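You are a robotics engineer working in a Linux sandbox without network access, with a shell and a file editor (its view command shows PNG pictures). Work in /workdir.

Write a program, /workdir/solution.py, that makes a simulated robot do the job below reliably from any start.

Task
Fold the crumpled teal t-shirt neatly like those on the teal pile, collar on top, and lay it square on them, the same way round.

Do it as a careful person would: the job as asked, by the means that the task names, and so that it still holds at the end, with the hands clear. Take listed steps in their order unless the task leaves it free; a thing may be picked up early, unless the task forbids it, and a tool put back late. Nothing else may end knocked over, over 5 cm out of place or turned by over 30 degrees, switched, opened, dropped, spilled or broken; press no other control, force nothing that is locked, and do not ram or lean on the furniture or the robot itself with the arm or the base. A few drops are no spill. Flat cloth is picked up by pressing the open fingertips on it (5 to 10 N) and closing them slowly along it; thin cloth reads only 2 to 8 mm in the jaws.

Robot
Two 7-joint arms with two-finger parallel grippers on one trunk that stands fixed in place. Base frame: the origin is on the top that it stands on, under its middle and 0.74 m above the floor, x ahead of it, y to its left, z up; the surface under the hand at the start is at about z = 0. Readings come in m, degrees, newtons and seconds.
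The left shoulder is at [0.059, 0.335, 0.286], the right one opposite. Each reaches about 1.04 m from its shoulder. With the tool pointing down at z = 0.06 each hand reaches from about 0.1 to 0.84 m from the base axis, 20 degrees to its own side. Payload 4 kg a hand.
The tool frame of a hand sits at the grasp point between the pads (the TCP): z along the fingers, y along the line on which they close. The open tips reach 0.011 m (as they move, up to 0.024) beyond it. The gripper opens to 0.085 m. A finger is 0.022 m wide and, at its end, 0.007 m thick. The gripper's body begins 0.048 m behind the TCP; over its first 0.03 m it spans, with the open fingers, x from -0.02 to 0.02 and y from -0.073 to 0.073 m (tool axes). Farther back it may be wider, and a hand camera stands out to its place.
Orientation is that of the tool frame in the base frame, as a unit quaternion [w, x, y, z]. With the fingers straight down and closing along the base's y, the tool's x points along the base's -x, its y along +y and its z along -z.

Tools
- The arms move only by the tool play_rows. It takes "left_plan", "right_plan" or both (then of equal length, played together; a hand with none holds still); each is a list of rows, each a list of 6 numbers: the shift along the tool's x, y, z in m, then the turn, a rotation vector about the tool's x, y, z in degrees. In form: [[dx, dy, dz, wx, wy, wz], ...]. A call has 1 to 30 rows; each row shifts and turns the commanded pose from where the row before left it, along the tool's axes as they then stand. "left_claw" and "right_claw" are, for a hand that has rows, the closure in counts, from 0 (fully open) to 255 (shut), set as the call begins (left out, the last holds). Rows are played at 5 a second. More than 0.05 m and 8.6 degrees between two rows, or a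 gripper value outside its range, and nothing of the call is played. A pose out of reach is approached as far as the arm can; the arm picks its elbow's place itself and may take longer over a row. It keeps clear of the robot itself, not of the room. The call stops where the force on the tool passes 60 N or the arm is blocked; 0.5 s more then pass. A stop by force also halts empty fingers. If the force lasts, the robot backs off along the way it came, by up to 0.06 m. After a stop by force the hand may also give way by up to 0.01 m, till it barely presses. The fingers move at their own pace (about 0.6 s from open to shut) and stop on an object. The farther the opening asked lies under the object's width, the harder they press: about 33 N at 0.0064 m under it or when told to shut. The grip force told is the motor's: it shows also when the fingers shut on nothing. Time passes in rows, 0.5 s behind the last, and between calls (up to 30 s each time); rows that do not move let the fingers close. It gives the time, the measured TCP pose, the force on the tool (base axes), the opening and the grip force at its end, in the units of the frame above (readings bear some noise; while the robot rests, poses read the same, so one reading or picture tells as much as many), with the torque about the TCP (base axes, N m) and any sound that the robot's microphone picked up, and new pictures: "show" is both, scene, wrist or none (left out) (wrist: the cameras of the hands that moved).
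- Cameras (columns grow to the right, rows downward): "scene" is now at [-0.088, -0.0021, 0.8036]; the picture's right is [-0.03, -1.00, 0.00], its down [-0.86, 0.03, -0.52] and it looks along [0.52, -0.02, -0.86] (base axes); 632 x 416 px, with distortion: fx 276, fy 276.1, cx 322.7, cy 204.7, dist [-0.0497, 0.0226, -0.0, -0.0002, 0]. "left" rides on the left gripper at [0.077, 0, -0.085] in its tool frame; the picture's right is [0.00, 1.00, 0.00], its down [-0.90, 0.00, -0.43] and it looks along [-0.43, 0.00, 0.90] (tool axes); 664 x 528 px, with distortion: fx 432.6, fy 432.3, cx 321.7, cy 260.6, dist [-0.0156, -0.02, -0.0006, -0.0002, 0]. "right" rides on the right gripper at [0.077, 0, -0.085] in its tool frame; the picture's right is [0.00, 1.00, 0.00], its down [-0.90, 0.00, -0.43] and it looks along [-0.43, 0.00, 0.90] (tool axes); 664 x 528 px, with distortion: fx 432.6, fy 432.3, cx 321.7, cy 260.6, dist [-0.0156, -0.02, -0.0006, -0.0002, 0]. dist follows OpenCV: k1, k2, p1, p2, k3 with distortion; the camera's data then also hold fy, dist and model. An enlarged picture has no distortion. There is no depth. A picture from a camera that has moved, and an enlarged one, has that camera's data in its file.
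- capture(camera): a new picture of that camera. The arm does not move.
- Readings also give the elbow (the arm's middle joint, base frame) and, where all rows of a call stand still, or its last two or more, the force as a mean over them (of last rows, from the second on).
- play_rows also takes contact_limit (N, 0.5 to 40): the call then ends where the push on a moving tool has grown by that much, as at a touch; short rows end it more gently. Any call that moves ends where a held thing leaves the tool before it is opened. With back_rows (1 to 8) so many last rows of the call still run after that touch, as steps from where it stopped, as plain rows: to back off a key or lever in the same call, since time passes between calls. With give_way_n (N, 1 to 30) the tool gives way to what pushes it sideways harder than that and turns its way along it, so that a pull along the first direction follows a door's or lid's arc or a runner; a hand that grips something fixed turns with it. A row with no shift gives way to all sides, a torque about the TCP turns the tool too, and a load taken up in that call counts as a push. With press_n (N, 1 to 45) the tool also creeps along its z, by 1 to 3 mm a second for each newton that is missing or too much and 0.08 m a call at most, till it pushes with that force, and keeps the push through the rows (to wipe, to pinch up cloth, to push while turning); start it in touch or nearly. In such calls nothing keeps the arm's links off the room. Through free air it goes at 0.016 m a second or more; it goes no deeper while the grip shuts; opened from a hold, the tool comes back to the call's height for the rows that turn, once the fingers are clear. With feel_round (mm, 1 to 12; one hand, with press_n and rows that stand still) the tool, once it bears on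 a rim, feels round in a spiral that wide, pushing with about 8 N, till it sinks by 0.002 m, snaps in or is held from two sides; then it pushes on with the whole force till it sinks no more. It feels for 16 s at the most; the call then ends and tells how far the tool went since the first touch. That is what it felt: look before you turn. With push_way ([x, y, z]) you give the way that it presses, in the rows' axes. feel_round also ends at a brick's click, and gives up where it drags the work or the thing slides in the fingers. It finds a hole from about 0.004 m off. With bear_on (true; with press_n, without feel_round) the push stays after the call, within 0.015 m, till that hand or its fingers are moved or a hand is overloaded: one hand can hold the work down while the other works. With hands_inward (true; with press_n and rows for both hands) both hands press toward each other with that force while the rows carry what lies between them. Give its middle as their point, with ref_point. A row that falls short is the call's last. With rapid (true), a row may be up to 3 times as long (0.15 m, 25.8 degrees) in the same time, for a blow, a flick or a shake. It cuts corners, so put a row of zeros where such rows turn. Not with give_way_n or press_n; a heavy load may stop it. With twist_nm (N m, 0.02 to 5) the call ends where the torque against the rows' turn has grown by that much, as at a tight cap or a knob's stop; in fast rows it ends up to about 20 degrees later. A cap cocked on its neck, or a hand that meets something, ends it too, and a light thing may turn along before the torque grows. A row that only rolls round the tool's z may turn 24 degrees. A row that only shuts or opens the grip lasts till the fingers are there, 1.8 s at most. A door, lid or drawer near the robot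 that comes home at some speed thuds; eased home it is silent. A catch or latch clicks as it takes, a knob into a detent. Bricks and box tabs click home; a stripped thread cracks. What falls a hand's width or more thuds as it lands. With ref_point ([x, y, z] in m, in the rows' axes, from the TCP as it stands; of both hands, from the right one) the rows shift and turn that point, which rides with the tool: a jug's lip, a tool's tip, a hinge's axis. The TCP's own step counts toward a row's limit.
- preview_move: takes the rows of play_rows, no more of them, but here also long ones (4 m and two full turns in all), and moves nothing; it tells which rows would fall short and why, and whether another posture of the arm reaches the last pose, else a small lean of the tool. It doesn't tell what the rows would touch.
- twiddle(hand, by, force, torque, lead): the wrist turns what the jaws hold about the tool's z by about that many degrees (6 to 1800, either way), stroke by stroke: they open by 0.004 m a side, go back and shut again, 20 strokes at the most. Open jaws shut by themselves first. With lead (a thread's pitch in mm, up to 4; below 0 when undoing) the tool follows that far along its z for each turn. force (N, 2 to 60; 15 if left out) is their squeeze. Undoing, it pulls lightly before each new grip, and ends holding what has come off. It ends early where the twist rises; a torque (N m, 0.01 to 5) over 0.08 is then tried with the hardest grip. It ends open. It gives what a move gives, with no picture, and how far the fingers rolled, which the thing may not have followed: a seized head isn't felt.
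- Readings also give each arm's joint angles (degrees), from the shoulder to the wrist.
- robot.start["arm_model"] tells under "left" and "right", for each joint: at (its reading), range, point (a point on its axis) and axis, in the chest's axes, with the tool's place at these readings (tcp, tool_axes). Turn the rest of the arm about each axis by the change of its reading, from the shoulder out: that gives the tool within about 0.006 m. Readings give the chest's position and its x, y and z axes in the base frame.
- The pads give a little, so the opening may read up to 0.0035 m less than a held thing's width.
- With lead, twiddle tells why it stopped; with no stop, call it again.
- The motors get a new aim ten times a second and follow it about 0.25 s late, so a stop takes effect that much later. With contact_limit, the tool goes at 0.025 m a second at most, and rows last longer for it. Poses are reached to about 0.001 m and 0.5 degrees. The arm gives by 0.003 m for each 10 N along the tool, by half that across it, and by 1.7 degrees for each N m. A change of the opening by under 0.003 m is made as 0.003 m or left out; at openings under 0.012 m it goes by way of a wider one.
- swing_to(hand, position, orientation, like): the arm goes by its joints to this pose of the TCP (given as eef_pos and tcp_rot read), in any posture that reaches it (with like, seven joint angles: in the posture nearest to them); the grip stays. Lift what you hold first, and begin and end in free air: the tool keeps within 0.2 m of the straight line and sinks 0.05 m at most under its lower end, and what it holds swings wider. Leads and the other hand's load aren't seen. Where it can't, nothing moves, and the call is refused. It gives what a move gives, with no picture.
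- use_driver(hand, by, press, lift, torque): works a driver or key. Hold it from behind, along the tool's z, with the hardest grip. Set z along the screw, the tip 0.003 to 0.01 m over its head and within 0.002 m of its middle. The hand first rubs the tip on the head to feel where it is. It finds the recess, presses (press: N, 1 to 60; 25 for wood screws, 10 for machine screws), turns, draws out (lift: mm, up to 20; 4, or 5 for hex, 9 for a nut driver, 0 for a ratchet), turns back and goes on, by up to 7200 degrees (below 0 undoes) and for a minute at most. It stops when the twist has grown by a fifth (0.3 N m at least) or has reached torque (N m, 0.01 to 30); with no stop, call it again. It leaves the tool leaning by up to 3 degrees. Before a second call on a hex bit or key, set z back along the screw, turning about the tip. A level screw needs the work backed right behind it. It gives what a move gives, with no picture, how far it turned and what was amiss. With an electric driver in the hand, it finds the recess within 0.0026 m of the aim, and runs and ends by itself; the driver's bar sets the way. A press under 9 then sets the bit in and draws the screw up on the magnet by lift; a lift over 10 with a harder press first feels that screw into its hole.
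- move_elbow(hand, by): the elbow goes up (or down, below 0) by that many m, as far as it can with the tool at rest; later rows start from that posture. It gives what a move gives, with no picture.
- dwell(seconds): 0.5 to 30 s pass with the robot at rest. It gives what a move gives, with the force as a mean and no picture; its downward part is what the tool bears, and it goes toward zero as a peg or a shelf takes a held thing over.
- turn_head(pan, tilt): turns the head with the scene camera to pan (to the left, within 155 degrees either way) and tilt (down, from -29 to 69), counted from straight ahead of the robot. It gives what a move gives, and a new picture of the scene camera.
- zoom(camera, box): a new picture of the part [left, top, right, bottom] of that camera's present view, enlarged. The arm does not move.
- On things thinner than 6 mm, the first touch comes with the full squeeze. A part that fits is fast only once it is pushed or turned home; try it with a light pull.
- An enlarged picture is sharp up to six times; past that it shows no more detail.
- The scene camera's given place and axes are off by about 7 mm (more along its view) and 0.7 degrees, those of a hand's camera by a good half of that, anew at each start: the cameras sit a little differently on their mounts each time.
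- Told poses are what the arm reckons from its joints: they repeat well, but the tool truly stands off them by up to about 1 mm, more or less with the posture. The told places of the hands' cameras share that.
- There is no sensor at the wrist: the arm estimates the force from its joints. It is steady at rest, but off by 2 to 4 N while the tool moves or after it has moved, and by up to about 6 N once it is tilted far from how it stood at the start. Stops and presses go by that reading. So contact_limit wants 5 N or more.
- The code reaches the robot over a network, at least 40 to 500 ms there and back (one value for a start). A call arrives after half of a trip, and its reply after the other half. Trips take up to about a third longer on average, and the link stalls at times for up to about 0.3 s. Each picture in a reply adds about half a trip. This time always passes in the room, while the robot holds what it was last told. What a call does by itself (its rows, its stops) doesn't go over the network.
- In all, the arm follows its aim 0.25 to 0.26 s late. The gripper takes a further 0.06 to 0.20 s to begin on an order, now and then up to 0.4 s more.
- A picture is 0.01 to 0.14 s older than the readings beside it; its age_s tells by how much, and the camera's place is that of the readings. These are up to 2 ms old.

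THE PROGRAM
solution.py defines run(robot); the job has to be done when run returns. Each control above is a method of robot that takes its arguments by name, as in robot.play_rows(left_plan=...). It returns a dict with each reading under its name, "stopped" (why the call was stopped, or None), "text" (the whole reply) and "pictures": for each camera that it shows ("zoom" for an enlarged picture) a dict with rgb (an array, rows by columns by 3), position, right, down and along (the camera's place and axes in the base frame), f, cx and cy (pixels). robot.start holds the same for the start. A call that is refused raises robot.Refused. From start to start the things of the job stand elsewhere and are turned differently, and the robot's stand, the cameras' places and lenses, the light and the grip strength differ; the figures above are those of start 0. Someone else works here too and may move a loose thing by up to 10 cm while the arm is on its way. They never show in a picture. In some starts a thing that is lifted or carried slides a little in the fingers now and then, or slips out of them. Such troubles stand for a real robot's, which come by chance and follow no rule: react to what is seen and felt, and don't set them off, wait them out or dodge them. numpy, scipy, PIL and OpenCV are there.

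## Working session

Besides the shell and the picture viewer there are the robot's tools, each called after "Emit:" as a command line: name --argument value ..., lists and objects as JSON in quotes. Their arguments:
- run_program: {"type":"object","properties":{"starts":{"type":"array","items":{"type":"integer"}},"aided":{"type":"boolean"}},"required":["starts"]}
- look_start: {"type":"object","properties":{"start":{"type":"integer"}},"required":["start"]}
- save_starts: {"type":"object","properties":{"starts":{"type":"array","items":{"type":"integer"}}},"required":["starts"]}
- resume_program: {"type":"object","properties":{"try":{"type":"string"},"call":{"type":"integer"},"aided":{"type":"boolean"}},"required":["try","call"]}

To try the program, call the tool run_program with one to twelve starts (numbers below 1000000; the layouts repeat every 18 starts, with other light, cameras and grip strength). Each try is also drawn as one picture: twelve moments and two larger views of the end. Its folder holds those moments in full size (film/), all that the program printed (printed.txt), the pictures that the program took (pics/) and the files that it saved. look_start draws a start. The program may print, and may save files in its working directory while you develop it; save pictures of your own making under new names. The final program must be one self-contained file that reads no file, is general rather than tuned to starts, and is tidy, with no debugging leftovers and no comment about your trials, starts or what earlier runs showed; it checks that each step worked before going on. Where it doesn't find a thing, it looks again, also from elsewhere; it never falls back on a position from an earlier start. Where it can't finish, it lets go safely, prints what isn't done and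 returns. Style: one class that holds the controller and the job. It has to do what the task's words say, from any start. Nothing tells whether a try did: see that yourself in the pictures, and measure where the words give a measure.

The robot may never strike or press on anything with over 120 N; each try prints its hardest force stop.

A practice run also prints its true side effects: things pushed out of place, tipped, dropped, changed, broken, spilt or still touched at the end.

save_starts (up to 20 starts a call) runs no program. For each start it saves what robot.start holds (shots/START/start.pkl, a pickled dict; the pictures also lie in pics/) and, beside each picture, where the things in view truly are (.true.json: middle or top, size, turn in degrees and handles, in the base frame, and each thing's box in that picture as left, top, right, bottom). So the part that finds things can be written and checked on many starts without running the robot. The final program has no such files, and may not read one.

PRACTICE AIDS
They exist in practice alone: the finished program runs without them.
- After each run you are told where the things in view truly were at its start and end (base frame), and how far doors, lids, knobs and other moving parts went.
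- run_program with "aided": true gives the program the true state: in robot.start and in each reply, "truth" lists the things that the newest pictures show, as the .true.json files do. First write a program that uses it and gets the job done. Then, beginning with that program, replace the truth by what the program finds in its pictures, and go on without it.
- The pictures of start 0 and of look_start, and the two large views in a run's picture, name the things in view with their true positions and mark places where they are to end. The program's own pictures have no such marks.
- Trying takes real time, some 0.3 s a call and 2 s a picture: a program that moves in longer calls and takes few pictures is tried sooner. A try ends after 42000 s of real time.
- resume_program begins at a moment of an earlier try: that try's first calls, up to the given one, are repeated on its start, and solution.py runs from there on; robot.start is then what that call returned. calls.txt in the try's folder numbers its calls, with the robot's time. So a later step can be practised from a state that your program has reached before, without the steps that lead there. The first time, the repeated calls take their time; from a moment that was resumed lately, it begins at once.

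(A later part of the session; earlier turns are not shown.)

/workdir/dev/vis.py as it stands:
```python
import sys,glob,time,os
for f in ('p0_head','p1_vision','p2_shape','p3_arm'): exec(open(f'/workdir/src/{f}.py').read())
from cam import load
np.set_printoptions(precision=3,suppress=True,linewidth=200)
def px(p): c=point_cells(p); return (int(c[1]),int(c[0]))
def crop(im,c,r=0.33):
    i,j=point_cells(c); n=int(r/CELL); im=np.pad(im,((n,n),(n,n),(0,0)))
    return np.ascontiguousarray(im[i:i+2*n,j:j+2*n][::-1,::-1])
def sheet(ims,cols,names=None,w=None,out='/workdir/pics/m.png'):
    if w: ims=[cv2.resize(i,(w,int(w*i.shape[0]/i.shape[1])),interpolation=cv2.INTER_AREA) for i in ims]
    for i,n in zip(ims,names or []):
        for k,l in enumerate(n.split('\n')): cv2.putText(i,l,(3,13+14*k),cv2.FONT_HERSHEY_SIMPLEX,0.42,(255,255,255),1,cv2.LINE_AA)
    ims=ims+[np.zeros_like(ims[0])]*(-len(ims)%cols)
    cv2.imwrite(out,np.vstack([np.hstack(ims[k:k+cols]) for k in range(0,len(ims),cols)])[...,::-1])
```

```bash
cd /workdir/src; cat p3_arm.py | sed -n 1,330p
```

```text
# ---------------------------------------------------------------- arms

def corner_drop(poses):
    """How far a corner of the fingertips hangs below their middle as the hand leans."""
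    return 0.011 * np.sin(np.radians(np.linalg.norm(poses[..., 4:], axis=-1)))


def tool_axes(poses):
    """The tool's x, y and z axes, as columns, for any number of poses."""
    poses = np.asarray(poses, float)
    flat = poses.reshape(-1, 6)
    turn = Rotation.from_rotvec(np.radians(flat[:, 3:4] - 180) * [0, 0, 1])
    lean = Rotation.from_rotvec(at_height(-left_of(np.radians(flat[:, 4:])), 0.0))
    return ((lean * turn).as_matrix() * [-1, 1, -1]).reshape(poses.shape[:-1] + (3, 3))


def read_pose(reply, hand, near):
    """The measured pose of a hand, with the azimuth that is closest to near."""
    axes = Rotation.from_quat(np.roll(reply[f'{hand}_tcp_rot'], -1)).as_matrix()
    lean = np.degrees(np.arccos(np.clip(-axes[2, 2], -1, 1))) * unit(axes[:2, 2])
    level = tool_axes([0, 0, 0, 0, *lean])
    azimuth = np.degrees(np.arctan2(-axes[:, 0] @ level[:, 1], axes[:, 0] @ level[:, 0]))
    return np.r_[reply[f'{hand}_eef_pos'] + TIP * axes[:, 2], near + wrapped(azimuth - near), lean]


def rows_between(poses):
    """The rows of play_rows that lead through these poses."""
    axes = tool_axes(poses)
    tcp = np.asarray(poses)[:, :3] - TIP * axes[..., 2]
    shifts = np.einsum('nij,ni->nj', axes[:-1], np.diff(tcp, axis=0))
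    turns = Rotation.from_matrix(np.einsum('nij,nik->njk', axes[:-1], axes[1:])).as_rotvec(degrees=True)
    return np.hstack([shifts, turns]).tolist()


def gap(first, second):
    """The least free distance between two sets of balls."""
    (a, a_radii), (b, b_radii) = first, second
    squares = (a * a).sum(-1)[..., :, None] + (b * b).sum(-1)[..., None, :] - 2 * a @ np.swapaxes(b, -1, -2)
    return (np.sqrt(np.maximum(squares, 0)) - a_radii[:, None] - b_radii).min((-1, -2))


def arm_balls(poses, axes, elbow, shoulder, space):
    """The balls round an arm, and their margins (m) to the trunk, the table, the walls and the pile."""
    wrist = poses[..., :3] - HAND * axes[..., 2]
    links = [wrist + share * (elbow - wrist) for share in (0.25, 0.5, 0.75, 1.0)]
    links += [elbow + share * (shoulder - elbow) for share in (0.25, 0.5, 0.75)]
    hand = poses[..., None, :3] + HAND_BALLS[:, :3] @ np.swapaxes(axes, -1, -2)
    centres = np.concatenate([hand, np.stack(links, -2)], -2)
    radii = np.r_[HAND_BALLS[:, 3], 0.05, 0.05, 0.055, 0.065, 0.055, 0.055, 0.055]
    margins = [gap((centres[..., :-3, :], radii[:-3]), (TRUNK_BALLS[:, :3], TRUNK_BALLS[:, 3])),
               (centres[..., 3:, 2] - radii[3:]).min(-1),
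               (sample(space.walls, centres[..., :2]) - radii).min(-1) - 0.01,
               (np.maximum(sample(space.pile, centres[..., :2]) - 0.006, centres[..., 2] - space.top) - radii).min(-1)]
    return (centres, radii), margins


def posture(hand, poses, space):
    """The balls round an arm that comes to these poses from its parking place, and its margins (m) to all limits."""
    poses = np.asarray(poses, float)
    axes, shoulder = tool_axes(poses), SHOULDER[hand]
    wrist = poses[..., :3] - HAND * axes[..., 2]
    reach, way = distance(wrist, shoulder), unit(wrist - shoulder)
    outward, up = unit(way[..., :2]), unit([0, 0, 1] - way * way[..., 2:])
    span = np.clip(reach, 0.15, 0.73)[..., None]
    foot = (UPPER_ARM ** 2 - FOREARM ** 2 + span ** 2) / (2 * span)
    # The elbow swivels to the side as the hand leans and turns.
    sideways = (poses[..., 4:] * left_of(outward)).sum(-1)
    swivel = -np.radians(0.65 * sideways + 0.14 * bearing(way) + 0.04 * poses[..., 3])
    out = np.cos(swivel)[..., None] * up + np.sin(swivel)[..., None] * at_height(left_of(outward), 0.0)
    elbow = shoulder + foot * way + np.sqrt(UPPER_ARM ** 2 - foot ** 2) * out
    forearm = np.einsum('...i,...ij->...j', unit(wrist - elbow), axes)
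    bend = np.degrees(np.arccos(np.clip(forearm[..., 2], -1, 1)))
    twist = poses[..., 3] - bearing(way)
    twist += wrapped(bearing(forearm) - twist)
    swayed = np.min([sample(space.walls, elbow[..., :2] + sway * left_of(outward)) for sway in (0.05, -0.05)], 0)
    balls, margins = arm_balls(poses, axes, elbow, shoulder, space)
    margins += [0.722 - reach, reach - 0.245, 0.002 * (113 - bend), 0.002 * (168 - abs(twist)),
                0.5 * (((elbow - shoulder)[..., :2] * outward).sum(-1) + 0.06), 0.5 * (swayed - 0.06)]
    return balls, np.stack(margins, -1)


def joint_frames(model, angles):
    """The places and axes of an arm's joints, and its TCP and tool axes, at these joint angles."""
    turn, shift, places, axes = np.eye(3), CHEST, [], []
    turns = Rotation.from_rotvec(np.radians(angles - model['at'])[:, None] * model['axis']).as_matrix()
    for point, axis, own in zip(model['point'], model['axis'], turns):
        places.append(shift + turn @ point)
        axes.append(turn @ axis)
        turn = turn @ own
        shift = places[-1] - turn @ point
    return np.array(places), np.array(axes), shift + turn @ model['tcp'], turn @ np.transpose(model['tool_axes'])


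def followed(hand, poses, space, model, angles):
    """Like posture, for an arm that sets out with these joint angles and turns its joints as little as it can."""
    path, elbows, misses, wanted = [], [], [], tool_axes(poses)
    for pose, axes in zip(poses, wanted):
        for _ in range(4):
            places, pivots, tcp, tool = joint_frames(model, angles)
            miss = np.r_[pose[:3] - TIP * axes[:, 2] - tcp, 0.3 * Rotation.from_matrix(axes @ tool.T).as_rotvec()]
            if np.linalg.norm(miss) < 0.001:
                break
            slopes = np.vstack([np.cross(pivots, tcp - places).T, 0.3 * pivots.T])
            change = slopes.T @ np.linalg.solve(slopes @ slopes.T + 1e-4 * np.eye(6), miss)
            angles = angles + np.degrees(np.clip(change, -0.2, 0.2))
        path.append(angles)
        elbows.append(places[3])
        misses.append(np.linalg.norm(miss))
    path, elbows, (lowest, highest) = np.array(path), np.array(elbows), np.transpose(model['range'])
    balls, margins = arm_balls(poses, wanted, elbows, SHOULDER[hand], space)
    margins += [0.002 * (np.minimum(path - lowest, highest - path).min(1) - 2), 0.006 - np.array(misses)]
    return balls, np.stack(margins, -1)


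def uncrossed(poses):
    """How far the hands keep to their own sides: of each other, or one of the line along the other's arm."""
    sides = [poses['left'][..., 1] - poses['right'][..., 1]]
    for hand, other in (HANDS, HANDS[::-1]):
        along, to_other = (poses[name][..., :2] - SHOULDER[hand][:2] for name in (hand, other))
        sides.append(-SIDE[hand] * (left_of(unit(along)) * to_other).sum(-1))
    return np.max(sides, 0)


def eased(wanted, give, space, comfort):
    """Turns and leans the wanted poses of both hands as far as reach and clearance ask for.

    wanted and give hold an array for each hand. give tells, for each pose, the degrees of azimuth, of lean toward
    the camera's side and of lean across it that cost one point. Returns the poses, their cost and their least margin.
    """
    def hardship(margins):
        return 4 * (np.maximum(1 - margins / comfort, 0) ** 2).sum(-1)

    def varied(hand, change):
        azimuth = wanted[hand][..., 3:4] + change[..., :1]
        side = heading(azimuth[..., 0])
        lean = wanted[hand][..., 4:] + change[..., 1:2] * side + change[..., 2:] * left_of(side)
        return np.concatenate([np.broadcast_to(wanted[hand][..., :3], change.shape), azimuth, lean], -1)

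    changes = {hand: np.zeros(give[hand].shape) for hand in HANDS}
    poses = dict(wanted)
    steps = np.vstack([np.zeros(3), np.eye(3), -np.eye(3)]).reshape((7,) + (1,) * (give['left'].ndim - 1) + (3,))
    for size in (12, 12, 12, 8, 6, 3, 3):
        for hand, other in (HANDS, HANDS[::-1]):
            tried = changes[hand] + size * steps
            balls, margins = posture(hand, varied(hand, tried), space)
            apart = gap(balls, posture(other, poses[other], space)[0])[..., None]
            cost = hardship(margins) + hardship(apart) + ((tried / give[hand]) ** 2).sum(-1)
            changes[hand] = np.take_along_axis(tried, cost.argmin(0)[None, ..., None], 0)[0]
            poses[hand] = varied(hand, changes[hand])
    (left, left_margins), (right, right_margins) = (posture(hand, poses[hand], space) for hand in HANDS)
    between = np.stack([gap(left, right), uncrossed(poses) - 0.03], -1)
    margins = np.concatenate([left_margins, right_margins, between], -1)
    cost = hardship(margins) + sum(((changes[hand] / give[hand]) ** 2).sum(-1) for hand in HANDS)
    return poses, cost, margins.min(-1)


def plans(choices, give, resting, space, comfort=COMFORTS[0], regrip=False, least=-0.006):
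    """Feasible plans for these choices, the easiest first.

    A choice is (tracks by hand, extra cost); a hand without a track stays at its resting pose.
    With regrip a hand may take its track with the camera on either side.
    """
    options = []
    for number, (tracks, extra) in enumerate(choices):
        sides = []
        for hand, track in tracks.items():
            twist = track[:, 3] - bearing(track[:, :2] - SHOULDER[hand][:2])
            turns = sorted(np.arange(-720, 721, 180), key=lambda turn: abs(twist + turn).max())[:2] if regrip else [0]
            sides.append([track + [0, 0, 0, turn, 0, 0] for turn in turns])
        options += [(number, dict(zip(tracks, picked)), extra) for picked in itertools.product(*sides)]
    wanted, gives, rigid = {}, {}, np.full(np.shape(give), RIGID)
    for hand in HANDS:
        at_rest = np.tile(resting[hand], (len(give), 1))
        wanted[hand] = np.array([tracks.get(hand, at_rest) for _, tracks, _ in options])
        gives[hand] = np.array([give if hand in tracks else rigid for _, tracks, _ in options], float)
    poses, cost, margin = eased(wanted, gives, space, comfort)
    found = []
    for k, (number, tracks, extra) in enumerate(options):
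        turning = sum(abs(poses[hand][k, 0, 3] - resting[hand][3]) + abs(poses[hand][k, -1, 3]) for hand in tracks)
        if margin[k].min() > least:
            found.append(SimpleNamespace(tracks={hand: poses[hand][k] for hand in tracks}, choice=number,
                                         cost=cost[k].mean() + 0.3 * cost[k].max() + extra + turning / 900))
    return sorted(found, key=lambda plan: plan.cost)


def awkwardness(hand, poses, space):
    """A quick guess at how hard it is for a hand to bring its fingertips to these places."""
    points, z = poses[..., :2], poses[..., 2]
    radius = distance(points, SHOULDER[hand][:2])
    excess = [(0.28 - radius) / 0.06, (radius - 0.7 + 0.1 * z) / 0.05, (0.17 - distance(points, [0.01, 0])) / 0.03,
              (0.17 - distance(points, SHOULDER[hand][:2] * [1, -1])) / 0.03, (0.1 - points[..., 0]) / 0.05,
              (0.13 - sample(space.walls, points)) / 0.03,
              np.minimum(0.065 - sample(space.pile, points), space.top + 0.02 - z) / 0.015]
    return (np.maximum(excess, 0) ** 2).sum(0)


# ---------------------------------------------------------------- tracks
# A track is the row of poses that one hand goes through. Most are laid out in a frame of the cloth, whose first
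# axis runs from the held edge toward the cloth that trails it (from hem to collar), and then placed on the table.

def placed(tracks, origin, angle):
    """Tracks of a frame at this origin and angle, in the base frame."""
    tracks = np.asarray(tracks, float)
    points, leans = spot(tracks[..., :2], origin, angle), spot(tracks[..., 4:], 0, angle)
    return np.concatenate([points, tracks[..., 2:4] + [0, angle], leans], -1)


def either_way(tracks):
    """The ways to give one or two tracks to the hands."""
    return [dict(zip(hands, tracks)) for hands in itertools.permutations(HANDS, len(tracks))]


def fold_choices(tracks, origin, angle):
    """The choices for folding along tracks of a frame: by either hand, and at a cost with less lean."""
    tracks = placed(tracks, origin, angle)
    leans = ((1, 0), (0.3, 3)) if tracks[..., 4:].any() else ((1, 0),)
    return [(way, cost) for share, cost in leans for way in either_way(tracks * [1, 1, 1, 1, share, share])]


def in_rows(start, ways, step):
    """The poses, one a row, that lead each hand from its start through its poses in ways."""
    legs = np.array([[start[hand], *way] for hand, way in ways.items()], float)
    rows = [legs[:, :0]]
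    for begin, end in zip(legs.swapaxes(0, 1)[:-1], legs.swapaxes(0, 1)[1:]):
        lean = distance(end[:, 4:], begin[:, 4:])
        shift = distance(end[:, :3], begin[:, :3]) + TIP * np.radians(lean)
        turn = np.hypot(abs(end - begin)[:, 3] + 0.4 * lean, lean)
        count = int(np.ceil(max(shift.max() / step, turn.max() / ROW_TURN, 1) - 1e-6))
        rows.append(np.linspace(begin, end, count + 1, axis=1)[:, 1:])
    return dict(zip(ways, np.concatenate(rows, 1)))


def withdrawn(track):
    """The track with two more poses, which take the opened fingers out of the cloth and above it."""
    back = np.array(track[-1], float)
    back[:3] += [0, 0, 0.005] - 0.035 * tool_axes(back)[:, 2]
    return np.vstack([track, back, back * [1, 1, 1, 1, 0.4, 0.4] + [0, 0, 0.07, 0, 0, 0]])


def wiped(track, rise):
    """The track with two more poses, in which the opened fingers go on and brush the pinched edge flat."""
    last, onward = np.array(track[-1], float), unit(np.subtract(track[-1][:2], track[0][:2]))
    return np.vstack([track, last + [*(0.045 * onward), rise, 0, 0, 0], last + [*(0.05 * onward), 0.07, 0, 0, 0]])


def lay_track(depth, offset, lean=0, low=0.009):
    """Lays hanging cloth down by drawing it over the table, to the frame's origin."""
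    way = [(depth + 0.02, depth + 0.035, 0), (depth, depth, 0), (depth - 0.12, depth - 0.08, 0),
           (depth / 2 - 0.03, depth / 2, 0.3), (0.06, 0.08, 0.8), (0, low, 1)]
    return np.array([[along, offset, z, 0, share * lean, 0] for along, z, share in way])


def lay_tracks(depth, *offsets):
    return np.array([lay_track(depth, offset) for offset in offsets])


def touches(*points):
    """Tracks of one pose each, down on the table at these points."""
    return np.array([[[*point, 0, 0, 0, 0]] for point in points], float)


def fold_track(start, end, closing, lean, rise, low):
    """Carries the cloth at start over the fold line that lies about halfway to end."""
    start, end = np.asarray(start, float), np.asarray(end, float)
    back, height = unit(start - end), rise * distance(start, end) / 2
    way = [(0, 0, 0), (0.05, 0.2, 0), (0.25, 0.72, 0.1), (0.5, 1, 0.4), (0.75, 0.7, 0.8), (0.95, 0.2, 1), (1, 0, 1)]
    return np.array([[*(start + share * (end - start)), low + up * height, closing + 90, *(leaning * lean * back)]
                     for share, up, leaning in way])


def side_by_side(middle, span):
    return {hand: middle + [0, SIDE[hand] * span / 2] for hand in HANDS}


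def swing_tracks(start, end, heights, favoured=0):
    """Tracks that carry the line between the hands from the poses start to the places end, turning them with it.

    Of the two ways round they take the one that is nearer to the favoured turn.
    """
    lines = [poses['left'][:2] - poses['right'][:2] for poses in (start, end)]
    middles = [(poses['left'][:2] + poses['right'][:2]) / 2 for poses in (start, end)]
    turn = favoured + wrapped(bearing(lines[1]) - bearing(lines[0]) - favoured)
    spans, share = np.linalg.norm(lines, axis=1), np.linspace(0, 1, len(heights))[:, None]
    line = heading(bearing(lines[0]) + turn * share[:, 0]) * (spans[0] + share * (spans[1] - spans[0]))
    middle = middles[0] + share * (middles[1] - middles[0])
    return {hand: np.hstack([middle + SIDE[hand] * line / 2, np.c_[heights], start[hand][3] + turn * share, 0 * line])
            for hand in HANDS}


def lay_way(hanging, kind, place, side):
    """The way to lay cloth from these poses at a place of this kind, with the left hand on that side of the place."""
    depth, lean, slack = (HEM_DEPTH, 25, -0.005) if kind == 'flat' else (SPREAD_DEPTH, 0, 0.012)
    offset = side * (distance(hanging['left'][:2], hanging['right'][:2]) - slack) / 2
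    lays = {hand: placed(withdrawn(lay_track(depth, SIDE[hand] * offset, lean)), place.origin, place.angle)
            for hand in HANDS}
    heights = np.linspace(hanging['left'][2], depth + 0.04, 4)
    swing = swing_tracks(hanging, {hand: lays[hand][0] for hand in HANDS}, heights)
    for hand in HANDS:
        lays[hand][:, 3] = swing[hand][-1, 3]
    return SimpleNamespace(tracks={hand: np.vstack([swing[hand][1:-1], lays[hand]]) for hand in HANDS}, place=place,
                           turn=wrapped(place.angle - 90 + 90 * side),
                           middle=spot([depth / 2, 0], place.origin, place.angle))


def reaching_across(hand, track):
    """The track with the hand leaning round the front of the other arm where it reaches over to that arm's side."""
    track, beyond = np.array(track), -SIDE[hand] * track[:, 1] - 0.15
    track[:, 4] += np.clip(beyond / 0.1, 0, 1) * np.minimum(120 * (track[:, 0] - 0.32) - track[:, 4], 0)
    track[:, 5] -= SIDE[hand] * 115 * np.maximum(beyond, 0)
    return track


def orbit(hand, start, end, count):
    """Poses from start to end, both left out, that go round the hand's shoulder."""
    ends = np.array([start, end], float)
    arms = ends[:, :2] - SHOULDER[hand][:2]
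    ends[:, 0], ends[:, 1] = np.linalg.norm(arms, axis=1), bearing(arms)
    poses = np.linspace(*ends, count + 2)[1:-1]
    poses[:, :2] = SHOULDER[hand][:2] + np.maximum(poses[:, :1], 0.24) * heading(poses[:, 1])
    return poses
```

```bash
cd /workdir/dev; python3 t_sq.py 013
```

```text
631 True beyond 0.006 size [0.01  0.001] stick [np.float64(0.004), np.float64(0.003)] mark [0.004 0.001] printed 1.04
632 True beyond 0.012 size [0.009 0.018] stick [np.float64(0.01), np.float64(0.011)] mark [ 0.002 -0.007] printed 1.23
636 True beyond 0.013 size [0.013 0.001] stick [np.float64(0.006), np.float64(0.005)] mark [0.016 0.006] printed 1.21
637 False beyond 0.012 size [0.014 0.014] stick [np.float64(0.007), np.float64(0.006)] mark [ 0.009 -0.001] printed 1.26
637 True beyond 0.009 size [0.017 0.01 ] stick [np.float64(0.007), np.float64(0.011)] mark [ 0.007 -0.02 ] printed 1.21
641 True beyond 0.01 size [0.008 0.016] stick [np.float64(0.012), np.float64(0.008)] mark [-0.003 -0.009] printed 1.31
643 False beyond 0.014 size [0.007 0.017] stick [np.float64(0.01), np.float64(0.008)] mark [-0.014 -0.018] printed 1.15
643 False beyond 0.035 size [0.022 0.045] stick [np.float64(0.011), np.float64(0.015)] mark [ 0.007 -0.026] printed 1.14
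644 True beyond 0.005 size [0.008 0.002] stick [np.float64(0.005), np.float64(0.009)] mark [ 0.005 -0.001] printed 1.33
645 True beyond 0.011 size [0.014 0.018] stick [np.float64(0.011), np.float64(0.011)] mark [0.006 0.019] printed 1.17
647 False beyond 0.023 size [0.013 0.035] stick [np.float64(0.012), np.float64(0.008)] mark [-0.008 -0.006] printed 1.1
648 True beyond 0.005 size [0.009 0.003] stick [np.float64(0.004), np.float64(0.005)] mark [0.006 0.009] printed 1.36
648 True beyond 0.013 size [0.016 0.014] stick [np.float64(0.008), np.float64(0.008)] mark [ 0.01  -0.017] printed 1.31
669 True beyond 0.014 size [0.013 0.001] stick [np.float64(0.002), np.float64(0.005)] mark [0.004 0.   ] printed 1.35
```

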